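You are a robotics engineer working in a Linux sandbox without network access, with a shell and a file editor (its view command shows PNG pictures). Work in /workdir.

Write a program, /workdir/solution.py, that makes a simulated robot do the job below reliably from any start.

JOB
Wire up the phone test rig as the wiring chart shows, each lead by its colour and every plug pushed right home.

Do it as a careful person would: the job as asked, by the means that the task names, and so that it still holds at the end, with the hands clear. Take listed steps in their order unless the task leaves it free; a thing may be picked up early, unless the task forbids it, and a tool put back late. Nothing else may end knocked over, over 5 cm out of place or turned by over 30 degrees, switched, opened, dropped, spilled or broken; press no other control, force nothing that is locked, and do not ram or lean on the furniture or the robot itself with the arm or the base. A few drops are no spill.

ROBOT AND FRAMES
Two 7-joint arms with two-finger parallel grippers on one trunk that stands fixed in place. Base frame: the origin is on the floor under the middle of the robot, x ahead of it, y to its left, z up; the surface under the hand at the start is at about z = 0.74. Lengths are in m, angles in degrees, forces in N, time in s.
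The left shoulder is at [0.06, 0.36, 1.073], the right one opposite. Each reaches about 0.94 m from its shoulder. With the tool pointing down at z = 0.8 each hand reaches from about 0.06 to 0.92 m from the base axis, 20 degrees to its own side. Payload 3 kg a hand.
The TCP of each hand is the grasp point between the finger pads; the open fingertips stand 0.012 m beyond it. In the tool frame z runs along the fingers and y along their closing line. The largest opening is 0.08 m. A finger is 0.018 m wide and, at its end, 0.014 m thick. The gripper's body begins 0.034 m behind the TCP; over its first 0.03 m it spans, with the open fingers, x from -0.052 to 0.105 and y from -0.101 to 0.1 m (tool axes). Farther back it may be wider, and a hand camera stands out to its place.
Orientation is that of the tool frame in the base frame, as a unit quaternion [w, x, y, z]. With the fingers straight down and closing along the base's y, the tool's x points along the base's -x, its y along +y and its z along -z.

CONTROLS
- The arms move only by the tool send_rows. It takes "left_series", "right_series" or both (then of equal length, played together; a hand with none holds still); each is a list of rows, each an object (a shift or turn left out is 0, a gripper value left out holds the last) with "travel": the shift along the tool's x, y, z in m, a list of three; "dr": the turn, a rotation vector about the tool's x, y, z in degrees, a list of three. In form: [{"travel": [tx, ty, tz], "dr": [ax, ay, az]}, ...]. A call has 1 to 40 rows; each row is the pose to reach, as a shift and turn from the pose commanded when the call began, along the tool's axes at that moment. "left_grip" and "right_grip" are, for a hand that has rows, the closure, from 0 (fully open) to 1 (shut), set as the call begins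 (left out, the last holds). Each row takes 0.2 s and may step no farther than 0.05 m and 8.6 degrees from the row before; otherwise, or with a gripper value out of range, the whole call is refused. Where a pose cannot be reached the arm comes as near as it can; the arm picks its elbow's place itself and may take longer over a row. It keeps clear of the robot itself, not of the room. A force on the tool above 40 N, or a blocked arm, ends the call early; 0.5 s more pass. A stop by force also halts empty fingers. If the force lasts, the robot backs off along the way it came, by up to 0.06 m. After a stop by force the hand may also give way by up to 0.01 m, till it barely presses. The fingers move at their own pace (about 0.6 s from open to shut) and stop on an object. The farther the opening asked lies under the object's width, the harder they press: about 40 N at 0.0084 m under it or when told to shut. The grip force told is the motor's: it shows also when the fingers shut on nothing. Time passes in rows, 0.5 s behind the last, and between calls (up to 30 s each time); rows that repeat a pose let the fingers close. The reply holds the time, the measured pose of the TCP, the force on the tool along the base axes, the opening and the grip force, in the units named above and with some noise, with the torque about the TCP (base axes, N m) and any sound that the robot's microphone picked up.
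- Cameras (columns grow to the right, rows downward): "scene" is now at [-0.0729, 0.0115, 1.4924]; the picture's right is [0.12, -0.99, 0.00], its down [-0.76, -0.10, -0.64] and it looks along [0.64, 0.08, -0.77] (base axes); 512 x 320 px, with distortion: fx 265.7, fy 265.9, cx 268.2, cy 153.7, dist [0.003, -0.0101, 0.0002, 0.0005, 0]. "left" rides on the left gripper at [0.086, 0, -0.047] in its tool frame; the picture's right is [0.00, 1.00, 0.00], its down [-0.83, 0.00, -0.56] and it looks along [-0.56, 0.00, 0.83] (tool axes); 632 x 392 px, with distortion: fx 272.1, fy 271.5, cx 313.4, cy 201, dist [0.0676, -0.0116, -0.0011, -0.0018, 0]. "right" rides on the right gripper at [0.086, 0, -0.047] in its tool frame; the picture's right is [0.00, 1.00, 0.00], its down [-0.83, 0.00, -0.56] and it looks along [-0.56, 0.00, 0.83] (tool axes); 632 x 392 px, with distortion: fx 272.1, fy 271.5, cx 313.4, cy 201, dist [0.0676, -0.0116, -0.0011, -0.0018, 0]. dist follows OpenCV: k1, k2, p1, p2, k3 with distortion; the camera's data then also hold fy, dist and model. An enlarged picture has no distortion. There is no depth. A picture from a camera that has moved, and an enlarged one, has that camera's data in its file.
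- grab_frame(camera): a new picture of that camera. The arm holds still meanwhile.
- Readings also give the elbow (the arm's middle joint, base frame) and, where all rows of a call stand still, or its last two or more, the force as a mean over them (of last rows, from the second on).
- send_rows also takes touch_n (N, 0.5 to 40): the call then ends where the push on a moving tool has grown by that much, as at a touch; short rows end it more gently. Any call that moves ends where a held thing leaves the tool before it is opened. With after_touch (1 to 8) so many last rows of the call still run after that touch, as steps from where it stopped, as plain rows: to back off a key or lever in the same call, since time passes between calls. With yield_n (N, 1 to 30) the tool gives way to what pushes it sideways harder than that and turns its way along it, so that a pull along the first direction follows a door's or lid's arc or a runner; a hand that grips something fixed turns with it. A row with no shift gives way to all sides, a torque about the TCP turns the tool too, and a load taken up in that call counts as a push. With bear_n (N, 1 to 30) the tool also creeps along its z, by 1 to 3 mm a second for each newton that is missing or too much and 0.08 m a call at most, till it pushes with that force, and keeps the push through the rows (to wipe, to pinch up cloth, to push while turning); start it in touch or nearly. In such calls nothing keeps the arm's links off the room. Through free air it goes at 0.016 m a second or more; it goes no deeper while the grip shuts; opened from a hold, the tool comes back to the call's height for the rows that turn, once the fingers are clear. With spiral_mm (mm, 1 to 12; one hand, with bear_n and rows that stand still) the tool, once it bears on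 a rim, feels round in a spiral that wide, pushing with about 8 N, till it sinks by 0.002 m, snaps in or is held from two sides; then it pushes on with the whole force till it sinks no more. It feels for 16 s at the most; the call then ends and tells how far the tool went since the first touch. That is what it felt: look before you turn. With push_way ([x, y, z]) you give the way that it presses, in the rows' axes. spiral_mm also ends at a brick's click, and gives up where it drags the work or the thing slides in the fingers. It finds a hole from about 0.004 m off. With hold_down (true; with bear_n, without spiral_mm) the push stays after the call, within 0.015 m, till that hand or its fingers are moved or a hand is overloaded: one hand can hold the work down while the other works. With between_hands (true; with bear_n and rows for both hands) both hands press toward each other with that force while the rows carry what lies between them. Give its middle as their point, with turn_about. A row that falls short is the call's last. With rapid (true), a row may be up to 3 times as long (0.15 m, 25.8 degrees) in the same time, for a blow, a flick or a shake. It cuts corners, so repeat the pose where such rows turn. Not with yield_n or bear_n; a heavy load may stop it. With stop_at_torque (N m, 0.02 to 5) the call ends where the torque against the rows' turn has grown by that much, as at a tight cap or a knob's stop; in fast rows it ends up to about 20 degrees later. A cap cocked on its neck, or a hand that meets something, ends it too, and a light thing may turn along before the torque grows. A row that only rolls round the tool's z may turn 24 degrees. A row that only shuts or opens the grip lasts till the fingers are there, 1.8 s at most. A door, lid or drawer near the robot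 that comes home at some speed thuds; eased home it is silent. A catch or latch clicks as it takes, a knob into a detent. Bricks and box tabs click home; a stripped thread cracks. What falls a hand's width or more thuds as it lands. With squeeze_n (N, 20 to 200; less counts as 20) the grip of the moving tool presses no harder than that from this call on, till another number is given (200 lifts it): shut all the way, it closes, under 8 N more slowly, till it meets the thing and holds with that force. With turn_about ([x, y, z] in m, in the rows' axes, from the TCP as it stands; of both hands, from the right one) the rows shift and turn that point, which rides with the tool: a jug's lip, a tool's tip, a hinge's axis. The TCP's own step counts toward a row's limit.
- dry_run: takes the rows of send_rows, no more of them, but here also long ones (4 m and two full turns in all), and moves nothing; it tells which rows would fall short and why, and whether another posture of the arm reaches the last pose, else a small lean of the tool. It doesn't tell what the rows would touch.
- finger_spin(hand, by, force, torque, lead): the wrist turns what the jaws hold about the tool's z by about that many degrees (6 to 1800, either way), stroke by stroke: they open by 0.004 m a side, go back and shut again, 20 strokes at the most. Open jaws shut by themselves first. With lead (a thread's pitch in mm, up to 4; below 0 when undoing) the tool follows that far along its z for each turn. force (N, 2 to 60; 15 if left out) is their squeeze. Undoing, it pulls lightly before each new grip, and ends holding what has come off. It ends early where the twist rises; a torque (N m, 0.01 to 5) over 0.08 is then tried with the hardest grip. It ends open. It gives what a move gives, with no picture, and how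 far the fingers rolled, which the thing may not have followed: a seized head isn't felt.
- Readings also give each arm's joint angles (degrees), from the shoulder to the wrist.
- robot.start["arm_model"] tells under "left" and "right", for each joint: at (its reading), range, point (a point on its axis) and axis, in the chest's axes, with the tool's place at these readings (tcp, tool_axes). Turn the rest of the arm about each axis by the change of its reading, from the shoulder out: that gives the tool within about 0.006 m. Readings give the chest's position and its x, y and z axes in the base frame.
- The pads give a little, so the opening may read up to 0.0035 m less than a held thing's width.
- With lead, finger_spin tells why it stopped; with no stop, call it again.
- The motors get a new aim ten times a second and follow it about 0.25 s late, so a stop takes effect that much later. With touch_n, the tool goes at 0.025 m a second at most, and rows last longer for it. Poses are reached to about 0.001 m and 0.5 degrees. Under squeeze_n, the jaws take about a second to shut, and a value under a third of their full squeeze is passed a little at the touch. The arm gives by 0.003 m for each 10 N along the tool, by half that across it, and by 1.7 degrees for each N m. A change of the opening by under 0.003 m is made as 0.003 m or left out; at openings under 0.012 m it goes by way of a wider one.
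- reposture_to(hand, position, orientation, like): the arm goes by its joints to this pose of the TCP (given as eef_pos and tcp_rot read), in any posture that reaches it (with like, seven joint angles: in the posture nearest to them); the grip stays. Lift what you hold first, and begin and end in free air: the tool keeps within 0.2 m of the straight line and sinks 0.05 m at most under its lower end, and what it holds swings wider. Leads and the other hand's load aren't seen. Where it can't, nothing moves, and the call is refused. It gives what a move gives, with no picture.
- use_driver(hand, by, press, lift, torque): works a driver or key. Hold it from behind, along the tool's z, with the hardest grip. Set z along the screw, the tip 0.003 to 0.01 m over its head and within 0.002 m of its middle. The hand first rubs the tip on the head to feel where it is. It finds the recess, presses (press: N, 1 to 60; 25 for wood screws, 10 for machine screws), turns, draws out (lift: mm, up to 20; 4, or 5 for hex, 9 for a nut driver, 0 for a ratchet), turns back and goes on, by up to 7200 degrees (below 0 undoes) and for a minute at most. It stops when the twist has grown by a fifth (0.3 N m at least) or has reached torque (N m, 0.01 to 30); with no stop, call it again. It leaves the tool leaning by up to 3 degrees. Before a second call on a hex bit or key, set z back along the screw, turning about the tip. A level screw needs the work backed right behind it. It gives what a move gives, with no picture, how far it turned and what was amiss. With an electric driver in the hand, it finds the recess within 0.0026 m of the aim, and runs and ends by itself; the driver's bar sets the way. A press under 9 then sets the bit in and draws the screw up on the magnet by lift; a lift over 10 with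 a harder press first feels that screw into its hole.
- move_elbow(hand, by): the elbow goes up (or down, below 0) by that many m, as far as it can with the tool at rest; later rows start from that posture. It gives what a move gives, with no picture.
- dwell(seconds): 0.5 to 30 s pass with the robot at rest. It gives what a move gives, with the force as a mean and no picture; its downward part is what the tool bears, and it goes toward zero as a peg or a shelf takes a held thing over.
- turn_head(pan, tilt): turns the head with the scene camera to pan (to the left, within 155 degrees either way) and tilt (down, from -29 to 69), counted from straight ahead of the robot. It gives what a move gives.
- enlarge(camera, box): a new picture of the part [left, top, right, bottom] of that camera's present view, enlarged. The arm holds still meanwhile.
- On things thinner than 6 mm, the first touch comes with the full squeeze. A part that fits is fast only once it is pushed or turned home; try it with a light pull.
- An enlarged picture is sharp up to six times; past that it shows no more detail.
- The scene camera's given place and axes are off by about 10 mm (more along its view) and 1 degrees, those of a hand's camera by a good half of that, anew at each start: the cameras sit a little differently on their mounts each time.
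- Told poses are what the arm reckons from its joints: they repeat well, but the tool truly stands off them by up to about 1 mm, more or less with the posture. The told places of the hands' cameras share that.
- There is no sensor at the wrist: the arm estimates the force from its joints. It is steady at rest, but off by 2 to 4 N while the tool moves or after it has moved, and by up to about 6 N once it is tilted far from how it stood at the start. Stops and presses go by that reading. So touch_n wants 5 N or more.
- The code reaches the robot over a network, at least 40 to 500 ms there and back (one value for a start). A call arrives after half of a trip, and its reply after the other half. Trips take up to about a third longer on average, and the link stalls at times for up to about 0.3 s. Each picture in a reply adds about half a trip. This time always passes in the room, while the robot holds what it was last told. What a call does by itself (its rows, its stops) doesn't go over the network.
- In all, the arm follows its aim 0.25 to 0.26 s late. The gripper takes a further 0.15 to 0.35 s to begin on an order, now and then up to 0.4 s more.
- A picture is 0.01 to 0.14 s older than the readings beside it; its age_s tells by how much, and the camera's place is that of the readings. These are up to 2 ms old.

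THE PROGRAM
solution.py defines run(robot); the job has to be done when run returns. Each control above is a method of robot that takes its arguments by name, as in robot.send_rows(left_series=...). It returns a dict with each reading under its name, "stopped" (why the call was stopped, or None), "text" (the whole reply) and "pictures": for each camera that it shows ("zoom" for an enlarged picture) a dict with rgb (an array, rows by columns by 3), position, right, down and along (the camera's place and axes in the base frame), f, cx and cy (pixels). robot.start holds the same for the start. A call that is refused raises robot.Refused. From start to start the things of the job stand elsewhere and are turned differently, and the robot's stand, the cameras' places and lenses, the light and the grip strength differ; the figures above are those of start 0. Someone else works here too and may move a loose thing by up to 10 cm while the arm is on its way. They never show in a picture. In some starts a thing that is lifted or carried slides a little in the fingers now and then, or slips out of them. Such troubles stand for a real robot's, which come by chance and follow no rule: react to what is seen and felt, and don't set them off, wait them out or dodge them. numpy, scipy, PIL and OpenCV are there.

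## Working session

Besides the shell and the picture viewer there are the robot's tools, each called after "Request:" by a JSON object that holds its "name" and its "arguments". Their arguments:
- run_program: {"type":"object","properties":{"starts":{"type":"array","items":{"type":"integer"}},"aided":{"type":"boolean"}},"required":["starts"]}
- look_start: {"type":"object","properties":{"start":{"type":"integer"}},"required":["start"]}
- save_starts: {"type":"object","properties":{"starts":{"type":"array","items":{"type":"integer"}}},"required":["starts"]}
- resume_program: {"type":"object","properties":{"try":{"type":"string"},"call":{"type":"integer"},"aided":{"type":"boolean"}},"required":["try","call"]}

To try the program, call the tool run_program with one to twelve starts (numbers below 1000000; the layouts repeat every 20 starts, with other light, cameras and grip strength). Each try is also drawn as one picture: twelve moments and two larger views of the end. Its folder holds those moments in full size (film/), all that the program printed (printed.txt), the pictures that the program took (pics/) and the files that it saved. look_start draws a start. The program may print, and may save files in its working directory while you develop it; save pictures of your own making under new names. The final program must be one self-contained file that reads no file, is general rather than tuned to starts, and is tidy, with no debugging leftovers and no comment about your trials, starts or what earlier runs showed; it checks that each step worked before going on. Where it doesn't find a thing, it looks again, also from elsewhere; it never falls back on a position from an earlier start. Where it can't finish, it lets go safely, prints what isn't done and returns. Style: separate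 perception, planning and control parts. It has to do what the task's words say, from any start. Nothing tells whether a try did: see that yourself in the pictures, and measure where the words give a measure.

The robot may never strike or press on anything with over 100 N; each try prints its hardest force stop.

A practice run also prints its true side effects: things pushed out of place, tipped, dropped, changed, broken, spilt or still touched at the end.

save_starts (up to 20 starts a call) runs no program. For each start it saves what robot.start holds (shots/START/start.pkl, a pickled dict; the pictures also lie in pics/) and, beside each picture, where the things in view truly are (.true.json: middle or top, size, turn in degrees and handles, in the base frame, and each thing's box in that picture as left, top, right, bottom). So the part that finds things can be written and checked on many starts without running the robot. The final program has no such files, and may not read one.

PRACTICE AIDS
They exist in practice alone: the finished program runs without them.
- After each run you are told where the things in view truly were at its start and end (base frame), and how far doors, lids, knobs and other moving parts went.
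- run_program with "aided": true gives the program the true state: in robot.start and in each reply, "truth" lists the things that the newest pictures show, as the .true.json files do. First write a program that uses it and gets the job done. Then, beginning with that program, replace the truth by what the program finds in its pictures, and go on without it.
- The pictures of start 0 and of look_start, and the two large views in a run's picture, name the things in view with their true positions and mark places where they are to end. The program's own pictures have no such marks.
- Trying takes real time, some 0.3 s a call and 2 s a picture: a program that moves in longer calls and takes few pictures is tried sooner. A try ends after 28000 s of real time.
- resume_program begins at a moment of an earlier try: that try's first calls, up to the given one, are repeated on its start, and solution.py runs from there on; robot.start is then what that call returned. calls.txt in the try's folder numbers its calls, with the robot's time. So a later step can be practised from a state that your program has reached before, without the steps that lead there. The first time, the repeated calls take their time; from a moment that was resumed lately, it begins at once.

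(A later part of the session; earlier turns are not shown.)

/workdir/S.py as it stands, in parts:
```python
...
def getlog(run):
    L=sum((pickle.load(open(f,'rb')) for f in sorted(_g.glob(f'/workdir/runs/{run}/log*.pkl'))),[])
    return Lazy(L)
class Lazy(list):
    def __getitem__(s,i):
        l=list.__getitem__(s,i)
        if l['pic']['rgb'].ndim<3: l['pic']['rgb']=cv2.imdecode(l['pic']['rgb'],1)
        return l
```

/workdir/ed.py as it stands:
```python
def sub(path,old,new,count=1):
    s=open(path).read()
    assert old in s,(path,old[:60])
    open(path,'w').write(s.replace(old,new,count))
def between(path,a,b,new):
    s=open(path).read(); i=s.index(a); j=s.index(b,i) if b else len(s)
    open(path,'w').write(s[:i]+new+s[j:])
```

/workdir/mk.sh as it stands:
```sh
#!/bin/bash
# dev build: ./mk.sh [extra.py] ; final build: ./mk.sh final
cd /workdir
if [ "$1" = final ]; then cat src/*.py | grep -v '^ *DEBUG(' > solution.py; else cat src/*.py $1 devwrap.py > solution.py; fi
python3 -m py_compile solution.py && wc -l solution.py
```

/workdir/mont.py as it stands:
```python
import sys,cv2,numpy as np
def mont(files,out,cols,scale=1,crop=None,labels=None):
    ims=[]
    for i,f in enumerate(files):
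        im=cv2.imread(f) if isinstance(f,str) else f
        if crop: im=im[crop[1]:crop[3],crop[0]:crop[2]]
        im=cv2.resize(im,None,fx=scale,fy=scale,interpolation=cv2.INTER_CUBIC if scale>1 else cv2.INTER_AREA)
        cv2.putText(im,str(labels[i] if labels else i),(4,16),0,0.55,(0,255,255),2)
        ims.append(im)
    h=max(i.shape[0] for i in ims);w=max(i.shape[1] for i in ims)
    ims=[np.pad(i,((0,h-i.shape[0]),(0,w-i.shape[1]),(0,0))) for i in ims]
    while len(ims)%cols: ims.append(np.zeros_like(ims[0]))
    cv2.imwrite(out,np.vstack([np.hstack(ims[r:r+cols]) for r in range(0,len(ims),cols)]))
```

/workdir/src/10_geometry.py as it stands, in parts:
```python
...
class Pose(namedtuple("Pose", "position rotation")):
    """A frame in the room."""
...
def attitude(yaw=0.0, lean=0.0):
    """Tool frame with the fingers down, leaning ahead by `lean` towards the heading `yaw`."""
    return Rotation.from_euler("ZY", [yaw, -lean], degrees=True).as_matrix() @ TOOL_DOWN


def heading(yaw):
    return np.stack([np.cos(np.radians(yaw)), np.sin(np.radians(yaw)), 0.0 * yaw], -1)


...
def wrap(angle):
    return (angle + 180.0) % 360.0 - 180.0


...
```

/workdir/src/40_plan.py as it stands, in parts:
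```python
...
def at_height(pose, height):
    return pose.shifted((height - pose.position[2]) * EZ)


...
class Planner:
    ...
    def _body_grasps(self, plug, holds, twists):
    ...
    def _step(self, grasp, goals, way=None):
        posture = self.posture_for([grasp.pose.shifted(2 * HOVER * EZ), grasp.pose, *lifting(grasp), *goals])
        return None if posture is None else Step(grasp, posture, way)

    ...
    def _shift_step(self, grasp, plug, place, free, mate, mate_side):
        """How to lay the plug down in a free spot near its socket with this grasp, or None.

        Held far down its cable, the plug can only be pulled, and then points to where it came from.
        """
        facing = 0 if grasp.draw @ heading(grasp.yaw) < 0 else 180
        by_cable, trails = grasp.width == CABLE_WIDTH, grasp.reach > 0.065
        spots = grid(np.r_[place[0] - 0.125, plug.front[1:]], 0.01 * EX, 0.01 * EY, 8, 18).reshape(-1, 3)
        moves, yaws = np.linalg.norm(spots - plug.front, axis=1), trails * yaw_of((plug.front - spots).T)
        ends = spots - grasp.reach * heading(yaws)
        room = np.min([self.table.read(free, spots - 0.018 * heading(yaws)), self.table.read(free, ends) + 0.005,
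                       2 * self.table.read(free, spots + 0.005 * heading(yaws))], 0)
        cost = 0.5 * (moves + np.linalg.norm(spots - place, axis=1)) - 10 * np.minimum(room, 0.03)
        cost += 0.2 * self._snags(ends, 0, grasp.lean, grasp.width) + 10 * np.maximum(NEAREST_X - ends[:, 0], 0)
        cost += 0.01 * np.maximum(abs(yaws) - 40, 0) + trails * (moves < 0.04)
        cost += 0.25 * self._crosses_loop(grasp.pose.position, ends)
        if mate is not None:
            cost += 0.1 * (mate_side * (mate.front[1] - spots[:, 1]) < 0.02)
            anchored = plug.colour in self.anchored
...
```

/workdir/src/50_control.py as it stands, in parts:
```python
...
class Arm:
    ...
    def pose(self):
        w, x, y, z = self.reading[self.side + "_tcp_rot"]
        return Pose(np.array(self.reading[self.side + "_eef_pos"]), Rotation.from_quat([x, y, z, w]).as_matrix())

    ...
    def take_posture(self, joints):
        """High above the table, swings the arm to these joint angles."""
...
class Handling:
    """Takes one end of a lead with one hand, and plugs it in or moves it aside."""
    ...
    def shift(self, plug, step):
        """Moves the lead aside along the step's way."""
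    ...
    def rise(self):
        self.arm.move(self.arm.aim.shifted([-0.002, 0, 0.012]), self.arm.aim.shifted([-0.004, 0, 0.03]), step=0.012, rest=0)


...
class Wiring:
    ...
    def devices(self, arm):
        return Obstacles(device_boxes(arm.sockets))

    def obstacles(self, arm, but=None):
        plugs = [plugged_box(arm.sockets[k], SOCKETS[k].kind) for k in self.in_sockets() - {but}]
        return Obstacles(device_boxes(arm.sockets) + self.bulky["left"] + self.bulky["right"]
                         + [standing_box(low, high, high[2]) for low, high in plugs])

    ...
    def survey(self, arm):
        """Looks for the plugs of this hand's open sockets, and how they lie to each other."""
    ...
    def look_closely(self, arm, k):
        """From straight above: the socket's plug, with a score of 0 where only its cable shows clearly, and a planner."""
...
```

```bash
cd /workdir && cp tmp/solution_v10_final.py solution.py; for s in 12 7 16 15; do grep -E 'STEP|limit' runs/030_start$s/out.txt | grep -v shift=None | sed 's/entry.*at=/at=/; s/shift=.*grasp/grasp/' | cut -c1-220; done; grep -B4 -A3 'its limit' runs/030_start16/out.txt | cut -c1-220; python3 - <<'E'
from S import *
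ims=[]
for s in (12,7,16,15):
    L=getlog(f'030_start{s}'); n=[i for i in range(len(L)) if list.__getitem__(L,i)['tag']=='look_closely']
    ims+=[np.ascontiguousarray(L[i]['pic']['rgb'][::-1,::-1,::-1]) for i in (n[1],n[4])]
mont(ims,'tmp/b.png',4,0.5)
E
```

```text
98s c46 p24 STEP k=11 grasp=((-27.504), (12.0), (0.086), (0.004), (0.013), (73.6)) at=[ 0.708  -0.3559  0.7454]
252s c121 p57 STEP k=6 grasp=((5.528), (12.0), (0.079), (0.004), (0.025), (93.6)) at=[ 0.6961 -0.0344  0.7445]
93s c45 p24 STEP k=11 grasp=((-28.422), (12.0), (0.094), (0.004), (0.013), (81.6)) at=[ 0.6963 -0.3124  0.7454]
241s c120 p57 STEP k=6 grasp=((29.433), (12.0), (0.071), (0.004), (0.013), (57.6)) at=[0.6944 0.0064 0.7445]
54s c31 p15   >> stopped=stopped in row 1 (right hand): the force on the tool passed its limit at 40 N (the readings are from after the stop); the commanded pose is now the measured one heard=None
86s c46 p24 STEP k=11 grasp=((-23.032), (0.0), (0.124), (0.004), (0.013), (110.0)) at=[ 0.564  -0.3761  0.7454]
233s c123 p57 STEP k=6 grasp=((35.637), (12.0), (0.111), (0.004), (0.013), (103.6)) at=[ 0.5973 -0.033   0.7445]
88s c45 p24 STEP k=11 grasp=((-16.385), (12.0), (0.054), (0.004), (0.013), (41.6)) at=[ 0.7007 -0.3489  0.7454]
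233s c121 p57 STEP k=6 grasp=((22.758), (12.0), (0.079), (0.004), (0.019), (103.6)) at=[ 0.6961 -0.0348  0.7445]
38s c24 p12 plug colour=green q={'audio': 0.9} at=[ 0.5536 -0.2015] yaw=11.39 coarse=0.7581
38s c25 p13 plug colour=green q={'audio': 0.9} at=[ 0.5647 -0.2566] yaw=11.22 coarse=0.7536
38s c25 p13 survey side=right loose=[6, 7, 8, 9, 10, 11] early=[] bulky=[]
46s c28 p15 close d=[-0.9079 -0.7432  0.    ] yaw=0.3323 q=0.9089 was=0.8925
54s c31 p15   >> stopped=stopped in row 1 (right hand): the force on the tool passed its limit at 40 N (the readings are from after the stop); the commanded pose is now the measured one heard=None
54s c31 p15 gripped gap=0.0021 force=[-0.4 -0.8  1.6] err=[-0.1992  0.0388  0.5735]
78s c38 p17 plug colour=white q={'usb': 0.43, 'phone': 0.8} at=[ 0.464  -0.0905] yaw=9.277 coarse=0.8458
78s c39 p18 plug colour=white q={'usb': 0.79, 'phone': 0.62} at=[ 0.4551 -0.0353] yaw=9.138 coarse=0.778
```

View /workdir/tmp/b.png

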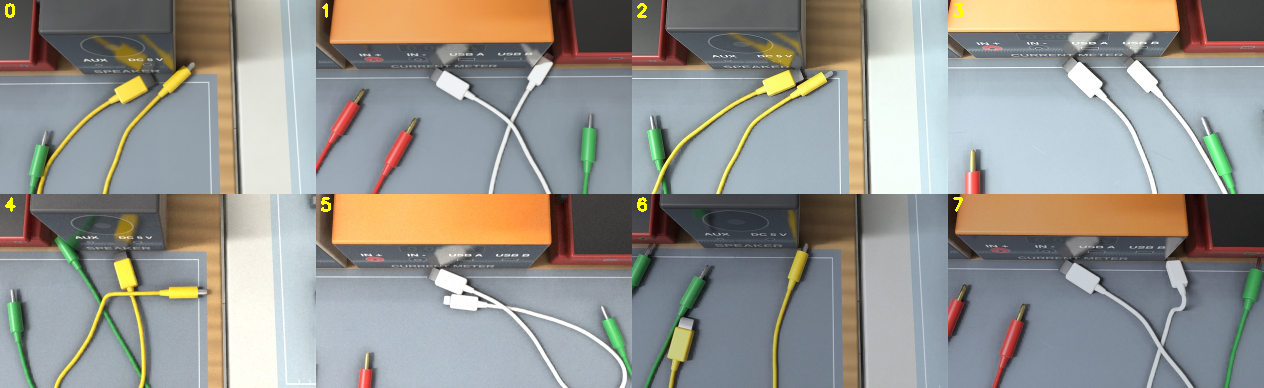

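```bash
cd /workdir && python3 - <<'E'
from ed import *
between('tmp/face.py','    for k,yaw,dy in','        except (Mishap,ValueError)','''    for k,yaw,dx,dy in ((11,50,0.020,-0.040),(6,-10,0.036,0.0)):
        try:
            w.survey(arm); plug,pl=w.look_closely(arm,k)
            g=min(pl._body_grasps(plug,((28,0.012),),(180,)),key=lambda g:g.cost)
            P=arm.sockets[k]; z=g.pose.position[2]+0.002; s=np.sign(yaw)
            m=Pose(np.array([P[0]-0.12,P[1]+dy,z+0.03]),attitude(100*s,28)); a=Pose(np.array([P[0]-0.12,P[1]+dy-0.04*s,z+0.03]),attitude(yaw+30*s,28)); c=Pose(np.array([P[0]-dx,P[1]+dy,z]),attitude(yaw,28))
            way=[m,a,at_height(a,z),c]; step=pl._step(g,way,way)
            if step is None: raise ValueError('no posture')
            arm.take_posture(step.posture)
            h=Handling(arm,k,w.colours[k],w.devices(arm),w.obstacles(arm,k),[]); h.shift(plug,step); h.rise()
''')
E
./mk.sh tmp/face.py
```

```text
1935 solution.py
```

Request:
{"name": "run_program", "arguments": {"starts": [12,16,15], "aided": true}}

```text
start 12: the program ran to its end; ended at 212 s after 118 calls; force stops 0; side effects: none; picture: runs/031_start12/film.png
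truly, at the start (base frame, m): blue lead middle [0.541, 0.23, 0.742]; blue phone plug middle [0.639, 0.282, 0.744], turned -77.0 degrees; blue usb plug middle [0.652, 0.228, 0.744], turned -77.0 degrees; red lead middle [0.547, 0.071, 0.742]; red banana plug middle [0.662, 0.05, 0.745], turned -119.0 degrees; red banana plug middle [0.635, 0.0, 0.745], turned -119.0 degrees; black lead middle [0.491, 0.155, 0.742]; black banana plug middle [0.606, 0.15, 0.745], turned -106.0 degrees; black banana plug middle [0.59, 0.097, 0.745], turned -106.0 degrees; white lead middle [0.517, -0.062, 0.742]; white usb plug middle [0.628, -0.055, 0.744], turned -101.0 degrees; white phone plug middle [0.617, -0.11, 0.744], turned -101.0 degrees; yellow lead middle [0.513, -0.293, 0.742]; yellow usb plug middle [0.625, -0.305, 0.744], turned -110.0 degrees; yellow power plug middle [0.606, -0.358, 0.745], turned -110.0 degrees; green lead middle [0.523, -0.172, 0.742]
truly, at the end (base frame, m): blue lead middle [0.541, 0.23, 0.742]; blue phone plug middle [0.639, 0.282, 0.744], turned -77.0 degrees; blue usb plug middle [0.652, 0.228, 0.744], turned -77.0 degrees; red lead middle [0.547, 0.071, 0.742]; red banana plug middle [0.662, 0.05, 0.745], turned -119.0 degrees; red banana plug middle [0.635, 0.0, 0.745], turned -119.0 degrees; black lead middle [0.491, 0.155, 0.742]; black banana plug middle [0.606, 0.15, 0.745], turned -106.0 degrees; black banana plug middle [0.59, 0.097, 0.745], turned -106.0 degrees; white lead middle [0.56, -0.046, 0.751]; white usb plug middle [0.691, -0.058, 0.776], turned -90.0 degrees; white phone plug middle [0.617, -0.11, 0.744], turned -101.0 degrees; yellow lead middle [0.559, -0.322, 0.751]; yellow usb plug middle [0.625, -0.304, 0.744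], turned -113.0 degrees; yellow power plug middle [0.692, -0.321, 0.776], turned -90.0 degrees; green lead middle [0.523, -0.172, 0.742]
setup 11 min() iterable argument is empty
11 1
setup 6 min() iterable argument is empty
6 1

start 16: the program ran to its end; ended at 183 s after 119 calls; force stops 0; side effects: none; picture: runs/031_start16/film.png
truly, at the start (base frame, m): blue lead middle [0.41, 0.297, 0.742]; blue phone plug middle [0.517, 0.33, 0.744], turned -87.0 degrees; blue usb plug middle [0.519, 0.274, 0.744], turned -87.0 degrees; red lead middle [0.387, 0.068, 0.742]; red banana plug middle [0.499, 0.09, 0.745], turned -94.0 degrees; red banana plug middle [0.496, 0.034, 0.745], turned -94.0 degrees; black lead middle [0.376, 0.143, 0.742]; black banana plug middle [0.483, 0.182, 0.745], turned -84.0 degrees; black banana plug middle [0.489, 0.127, 0.745], turned -84.0 degrees; white lead middle [0.339, -0.082, 0.742]; white usb plug middle [0.441, -0.037, 0.744], turned -81.0 degrees; white phone plug middle [0.449, -0.092, 0.744], turned -81.0 degrees; yellow lead middle [0.412, -0.368, 0.742]; yellow usb plug middle [0.508, -0.311, 0.744], turned -74.0 degrees; yellow power plug middle [0.524, -0.365, 0.745], turned -74.0 degrees; green lead middle [0.438, -0.253, 0.742]
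truly, at the end (base frame, m): blue lead middle [0.41, 0.297, 0.742]; blue phone plug middle [0.517, 0.33, 0.744], turned -87.0 degrees; blue usb plug middle [0.519, 0.274, 0.744], turned -87.0 degrees; red lead middle [0.387, 0.068, 0.742]; red banana plug middle [0.499, 0.09, 0.745], turned -94.0 degrees; red banana plug middle [0.496, 0.034, 0.745], turned -94.0 degrees; black lead middle [0.376, 0.143, 0.742]; black banana plug middle [0.483, 0.182, 0.745], turned -84.0 degrees; black banana plug middle [0.489, 0.127, 0.745], turned -84.0 degrees; white lead middle [0.462, -0.035, 0.751]; white usb plug middle [0.591, -0.058, 0.776], turned -90.0 degrees; white phone plug middle [0.485, -0.138, 0.744], turned -138.0 degrees; yellow lead middle [0.461, -0.352, 0.751]; yellow usb plug middle [0.51, -0.307, 0.744], turned -89.0 degrees; yellow power plug middle [0.592, -0.321, 0.776], turned -90.0 degrees; green lead middle [0.438, -0.253, 0.742]
setup 11 min() iterable argument is empty
11 1
setup 6 no posture
6 1

start 15: the program ran to its end; ended at 194 s after 118 calls; force stops 0; side effects: none; picture: runs/031_start15/film.png
truly, at the start (base frame, m): blue lead middle [0.575, 0.212, 0.743]; blue phone plug middle [0.656, 0.289, 0.744], turned -60.0 degrees; blue usb plug middle [0.682, 0.24, 0.744], turned -64.0 degrees; red lead middle [0.541, 0.071, 0.742]; red banana plug middle [0.656, 0.066, 0.745], turned -107.0 degrees; red banana plug middle [0.639, 0.012, 0.745], turned -107.0 degrees; black lead middle [0.536, 0.156, 0.743]; black banana plug middle [0.648, 0.164, 0.746], turned -98.0 degrees; black banana plug middle [0.643, 0.111, 0.745], turned -100.0 degrees; white lead middle [0.494, -0.087, 0.742]; white usb plug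 middle [0.605, -0.084, 0.744], turned -103.0 degrees; white phone plug middle [0.592, -0.139, 0.744], turned -103.0 degrees; yellow lead middle [0.452, -0.304, 0.742]; yellow usb plug middle [0.553, -0.256, 0.744], turned -79.0 degrees; yellow power plug middle [0.564, -0.311, 0.745], turned -79.0 degrees; green lead middle [0.572, -0.184, 0.742]
truly, at the end (base frame, m): blue lead middle [0.575, 0.212, 0.743]; blue phone plug middle [0.656, 0.289, 0.744], turned -60.0 degrees; blue usb plug middle [0.682, 0.24, 0.744], turned -64.0 degrees; red lead middle [0.541, 0.071, 0.742]; red banana plug middle [0.656, 0.066, 0.745], turned -107.0 degrees; red banana plug middle [0.639, 0.012, 0.745], turned -107.0 degrees; black lead middle [0.536, 0.156, 0.743]; black banana plug middle [0.648, 0.164, 0.746], turned -98.0 degrees; black banana plug middle [0.643, 0.111, 0.745], turned -100.0 degrees; white lead middle [0.557, -0.049, 0.751]; white usb plug middle [0.691, -0.058, 0.776], turned -90.0 degrees; white phone plug middle [0.595, -0.14, 0.744], turned -118.0 degrees; yellow lead middle [0.557, -0.347, 0.75]; yellow usb plug middle [0.563, -0.239, 0.744], turned -37.0 degrees; yellow power plug middle [0.692, -0.321, 0.776], turned -90.0 degrees; green lead middle [0.572, -0.184, 0.742]
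setup 11 min() iterable argument is empty
11 1
setup 6 min() iterable argument is empty
6 1
```

```bash
cd /workdir && python3 - <<'E'
from ed import *
sub('src/40_plan.py','''        Held far down its cable, the plug can only be pulled, and then points to where it came from.
''','''        Held far down its cable, the plug can only be pulled, and then points to where it came from.
        A hand that holds it from the front and leans far can't turn it round, and only moves it.
''')
sub('src/40_plan.py','''        ends = spots - grasp.reach * heading(yaws)
''','''        if facing and grasp.lean > 20:
            yaws = np.full(len(spots), wrap(grasp.yaw + facing))
        ends = spots - grasp.reach * heading(yaws)
''')
between('tmp/face.py','            w.survey(arm); plug,pl=w.look_closely','        except (Mishap,ValueError)','''            P=arm.sockets[k]; s=np.sign(yaw)
            for stage in (0,1):
                w.survey(arm); plug,pl=w.look_closely(arm,k)
                g=min(pl._body_grasps(plug,((28,0.012),) if stage else ((0,0.014),),(180*stage,)),key=lambda g:g.cost); z=g.pose.position[2]+0.002
                if stage: way=[Pose(np.array([P[0]-dx,P[1]+dy,z]),attitude(yaw,28))]
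                else: way=[Pose(np.array([P[0]-0.13,P[1]+dy-0.03*s,z+up]),attitude(y,0)) for up,y in ((0.03,-70*s),(0.03,yaw-180*s),(0,yaw-180*s))]
                step=pl._step(g,way,way)
                if step is None: raise ValueError('no posture')
                arm.take_posture(step.posture)
                h=Handling(arm,k,w.colours[k],w.devices(arm),w.obstacles(arm,k),[]); h.shift(plug,step); h.rise()
''')
E
./mk.sh tmp/face.py
```

```text
1940 solution.py
```

Request:
{"name": "run_program", "arguments": {"starts": [12,16,15], "aided": true}}

```text
start 12: the program ran to its end; ended at 731 s after 321 calls; force stops 0; side effects: none; picture: runs/032_start12/film.png
truly, at the start (base frame, m): blue lead middle [0.541, 0.23, 0.742]; blue phone plug middle [0.639, 0.282, 0.744], turned -77.0 degrees; blue usb plug middle [0.652, 0.228, 0.744], turned -77.0 degrees; red lead middle [0.547, 0.071, 0.742]; red banana plug middle [0.662, 0.05, 0.745], turned -119.0 degrees; red banana plug middle [0.635, 0.0, 0.745], turned -119.0 degrees; black lead middle [0.491, 0.155, 0.742]; black banana plug middle [0.606, 0.15, 0.745], turned -106.0 degrees; black banana plug middle [0.59, 0.097, 0.745], turned -106.0 degrees; white lead middle [0.517, -0.062, 0.742]; white usb plug middle [0.628, -0.055, 0.744], turned -101.0 degrees; white phone plug middle [0.617, -0.11, 0.744], turned -101.0 degrees; yellow lead middle [0.513, -0.293, 0.742]; yellow usb plug middle [0.625, -0.305, 0.744], turned -110.0 degrees; yellow power plug middle [0.606, -0.358, 0.745], turned -110.0 degrees; green lead middle [0.523, -0.172, 0.742]
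truly, at the end (base frame, m): blue lead middle [0.541, 0.23, 0.742]; blue phone plug middle [0.639, 0.282, 0.744], turned -77.0 degrees; blue usb plug middle [0.652, 0.228, 0.744], turned -77.0 degrees; red lead middle [0.549, 0.068, 0.742]; red banana plug middle [0.662, 0.05, 0.745], turned -119.0 degrees; red banana plug middle [0.639, -0.001, 0.746], turned -117.0 degrees; black lead middle [0.491, 0.155, 0.742]; black banana plug middle [0.606, 0.15, 0.745], turned -106.0 degrees; black banana plug middle [0.59, 0.097, 0.745], turned -106.0 degrees; white lead middle [0.63, -0.065, 0.753]; white usb plug middle [0.691, -0.058, 0.776], turned -89.0 degrees; white phone plug middle [0.712, -0.133, 0.744], turned -105.0 degrees; yellow lead middle [0.576, -0.345, 0.75]; yellow usb plug middle [0.655, -0.298, 0.744], turned -90.0 degrees; yellow power plug middle [0.692, -0.321, 0.776], turned -90.0 degrees; green lead middle [0.522, -0.177, 0.742]
11 3
6 7

start 16: the program ran to its end; ended at 404 s after 214 calls; force stops 0; side effects: none; picture: runs/032_start16/film.png
truly, at the start (base frame, m): blue lead middle [0.41, 0.297, 0.742]; blue phone plug middle [0.517, 0.33, 0.744], turned -87.0 degrees; blue usb plug middle [0.519, 0.274, 0.744], turned -87.0 degrees; red lead middle [0.387, 0.068, 0.742]; red banana plug middle [0.499, 0.09, 0.745], turned -94.0 degrees; red banana plug middle [0.496, 0.034, 0.745], turned -94.0 degrees; black lead middle [0.376, 0.143, 0.742]; black banana plug middle [0.483, 0.182, 0.745], turned -84.0 degrees; black banana plug middle [0.489, 0.127, 0.745], turned -84.0 degrees; white lead middle [0.339, -0.082, 0.742]; white usb plug middle [0.441, -0.037, 0.744], turned -81.0 degrees; white phone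 plug middle [0.449, -0.092, 0.744], turned -81.0 degrees; yellow lead middle [0.412, -0.368, 0.742]; yellow usb plug middle [0.508, -0.311, 0.744], turned -74.0 degrees; yellow power plug middle [0.524, -0.365, 0.745], turned -74.0 degrees; green lead middle [0.438, -0.253, 0.742]
truly, at the end (base frame, m): blue lead middle [0.41, 0.297, 0.742]; blue phone plug middle [0.517, 0.33, 0.744], turned -87.0 degrees; blue usb plug middle [0.519, 0.274, 0.744], turned -87.0 degrees; red lead middle [0.387, 0.068, 0.742]; red banana plug middle [0.499, 0.09, 0.745], turned -94.0 degrees; red banana plug middle [0.496, 0.034, 0.745], turned -93.0 degrees; black lead middle [0.376, 0.143, 0.742]; black banana plug middle [0.483, 0.182, 0.745], turned -84.0 degrees; black banana plug middle [0.489, 0.127, 0.745], turned -84.0 degrees; white lead middle [0.489, -0.036, 0.749]; white usb plug middle [0.591, -0.058, 0.776], turned -90.0 degrees; white phone plug middle [0.558, 0.025, 0.744], turned -32.0 degrees; yellow lead middle [0.481, -0.341, 0.75]; yellow usb plug middle [0.56, -0.274, 0.744], turned -77.0 degrees; yellow power plug middle [0.592, -0.321, 0.776], turned -90.0 degrees; green lead middle [0.438, -0.252, 0.742]
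11 2
6 2

start 15: the program ran to its end; ended at 339 s after 179 calls; force stops 0; side effects: none; picture: runs/032_start15/film.png
truly, at the start (base frame, m): blue lead middle [0.575, 0.212, 0.743]; blue phone plug middle [0.656, 0.289, 0.744], turned -60.0 degrees; blue usb plug middle [0.682, 0.24, 0.744], turned -64.0 degrees; red lead middle [0.541, 0.071, 0.742]; red banana plug middle [0.656, 0.066, 0.745], turned -107.0 degrees; red banana plug middle [0.639, 0.012, 0.745], turned -107.0 degrees; black lead middle [0.536, 0.156, 0.743]; black banana plug middle [0.648, 0.164, 0.746], turned -98.0 degrees; black banana plug middle [0.643, 0.111, 0.745], turned -100.0 degrees; white lead middle [0.494, -0.087, 0.742]; white usb plug middle [0.605, -0.084, 0.744], turned -103.0 degrees; white phone plug middle [0.592, -0.139, 0.744], turned -103.0 degrees; yellow lead middle [0.452, -0.304, 0.742]; yellow usb plug middle [0.553, -0.256, 0.744], turned -79.0 degrees; yellow power plug middle [0.564, -0.311, 0.745], turned -79.0 degrees; green lead middle [0.572, -0.184, 0.742]
truly, at the end (base frame, m): blue lead middle [0.575, 0.212, 0.743]; blue phone plug middle [0.656, 0.289, 0.744], turned -60.0 degrees; blue usb plug middle [0.682, 0.24, 0.744], turned -64.0 degrees; red lead middle [0.542, 0.073, 0.742]; red banana plug middle [0.656, 0.066, 0.745], turned -107.0 degrees; red banana plug middle [0.64, 0.013, 0.745], turned -113.0 degrees; black lead middle [0.536, 0.156, 0.743]; black banana plug middle [0.648, 0.164, 0.746], turned -98.0 degrees; black banana plug middle [0.643, 0.111, 0.745], turned -100.0 degrees; white lead middle [0.579, -0.037, 0.749]; white usb plug middle [0.691, -0.058, 0.776], turned -90.0 degrees;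 white phone plug middle [0.61, -0.152, 0.744], turned -143.0 degrees; yellow lead middle [0.567, -0.356, 0.751]; yellow usb plug middle [0.562, -0.236, 0.744], turned -26.0 degrees; yellow power plug middle [0.692, -0.321, 0.776], turned -90.0 degrees; green lead middle [0.572, -0.184, 0.742]
11 2
setup 6 min() iterable argument is empty
6 1
```

```bash
cd /workdir && cp tmp/solution_v10_final.py solution.py; for s in 12 16 15; do grep -E 'STEP|MISHAP' runs/032_start$s/out.txt | sed 's/entry.*at=/at=/; s/shift=\[.*\] grasp/S grasp/; s/[()]//g' | cut -c1-220; done; python3 - <<'E'
from S import *
ims=[];lab=[]
for s in (12,16,15):
    L=getlog(f'032_start{s}'); n=[i for i in range(len(L)) if list.__getitem__(L,i)['tag']=='look_closely'][1:]
    ims+=[np.ascontiguousarray(L[i]['pic']['rgb'][::-1,::-1,::-1]) for i in n]; lab+=[f'{s}:{i+1}' for i in n]
mont(ims,'tmp/b.png',6,0.42,labels=lab)
E
```

```text
147s c67 p35 STEP k=11 S grasp=52.523, 28.0, 0.003, 0.011, 0.04, 58.307 at=[ 0.6835 -0.367   0.7454]
192s c85 p45 STEP k=11 S grasp=60.148, 0.0, 0.015, 0.011, 0.02, 2.272 at=[ 0.5939 -0.3687  0.7454]
242s c103 p55 STEP k=11 shift=None grasp=-51.065, 28.0, 0.024, 0.011, 0.02, 9.31 at=[ 0.6136 -0.3866  0.7454]
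408s c183 p89 STEP k=6 S grasp=-6.055, 28.0, 0.003, 0.016, 0.037, 43.179 at=[ 0.6634 -0.0494  0.7445]
453s c201 p99 STEP k=6 S grasp=33.508, 12.0, 0.01, 0.016, 0.025, 3.6 at=[ 0.5546 -0.0276  0.7445]
507s c219 p109 STEP k=6 S grasp=-49.043, 0.0, 0.015, 0.016, 0.069, 48.606 at=[ 0.5332 -0.024   0.7445]
550s c237 p118 STEP k=6 S grasp=-25.348, 0.0, 0.015, 0.016, 0.069, 48.0 at=[ 0.6165 -0.0736  0.7445]
590s c254 p127 STEP k=6 shift=None grasp=-3.157, 16.0, 0.018, 0.016, 0.025, 4.8 at=[ 0.6719 -0.1059  0.7445]
616s c263 p129 MISHAP what=the white plug sits badly in the fingers
638s c276 p138 STEP k=6 S grasp=-40.463, 0.0, 0.053, 0.004, 0.013, 38.0 at=[ 0.6609 -0.1087  0.7445]
677s c293 p147 STEP k=6 shift=None grasp=21.997, 16.0, 0.018, 0.016, 0.025, 4.8 at=[ 0.6572 -0.0444  0.7445]
130s c69 p35 STEP k=11 S grasp=0.509, 12.0, 0.062, 0.004, 0.013, 49.6 at=[ 0.5865 -0.3675  0.7454]
167s c87 p44 STEP k=11 shift=None grasp=-33.132, 28.0, 0.024, 0.011, 0.026, 24.4 at=[ 0.5502 -0.3794  0.7454]
309s c166 p78 STEP k=6 S grasp=-12.526, 24.0, 0.008, 0.016, 0.025, 9.2 at=[ 0.5379 -0.0466  0.7445]
346s c183 p87 STEP k=6 shift=None grasp=169.588, 16.0, 0.018, 0.016, 0.025, 23.488 at=[0.4475 0.0017 0.7445]
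131s c66 p35 STEP k=11 S grasp=-9.431, 12.0, 0.054, 0.004, 0.013, 41.6 at=[ 0.6902 -0.3639  0.7454]
166s c83 p44 STEP k=11 shift=None grasp=-14.871, 28.0, 0.024, 0.011, 0.02, 40.4 at=[ 0.6582 -0.3515  0.7454]
289s c153 p77 STEP k=6 shift=None grasp=72.274, 24.0, 0.021, 0.016, 0.028, 19.291 at=[0.6048 0.0124 0.7445]
```

View /workdir/tmp/b.png

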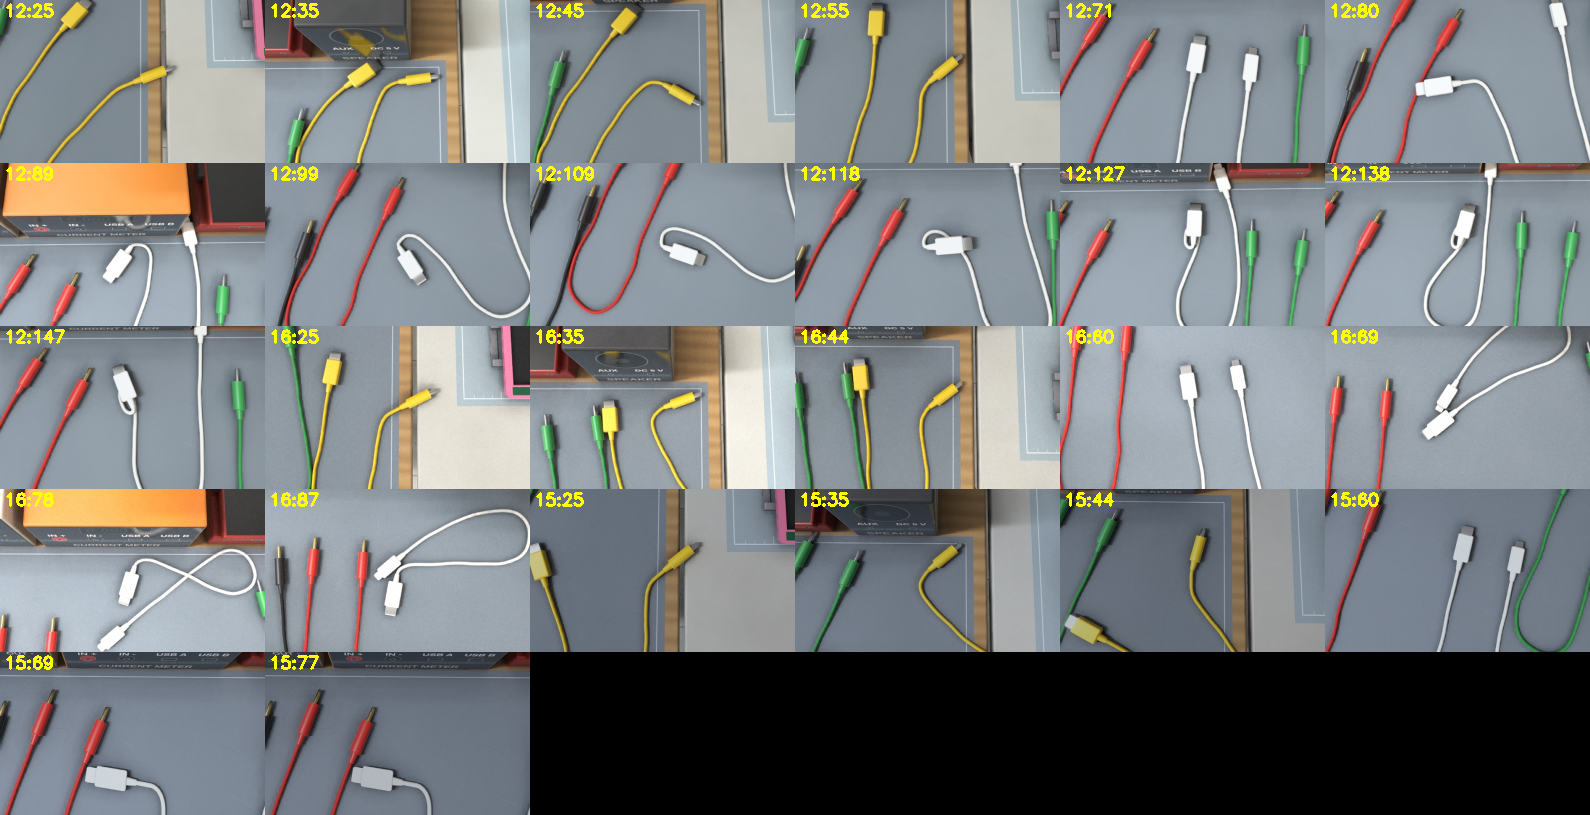

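```bash
cd /workdir && rm -rf tmp/src_v11 && cp -r src tmp/src_v11 && ./mk.sh
```

```text
1909 solution.py
```

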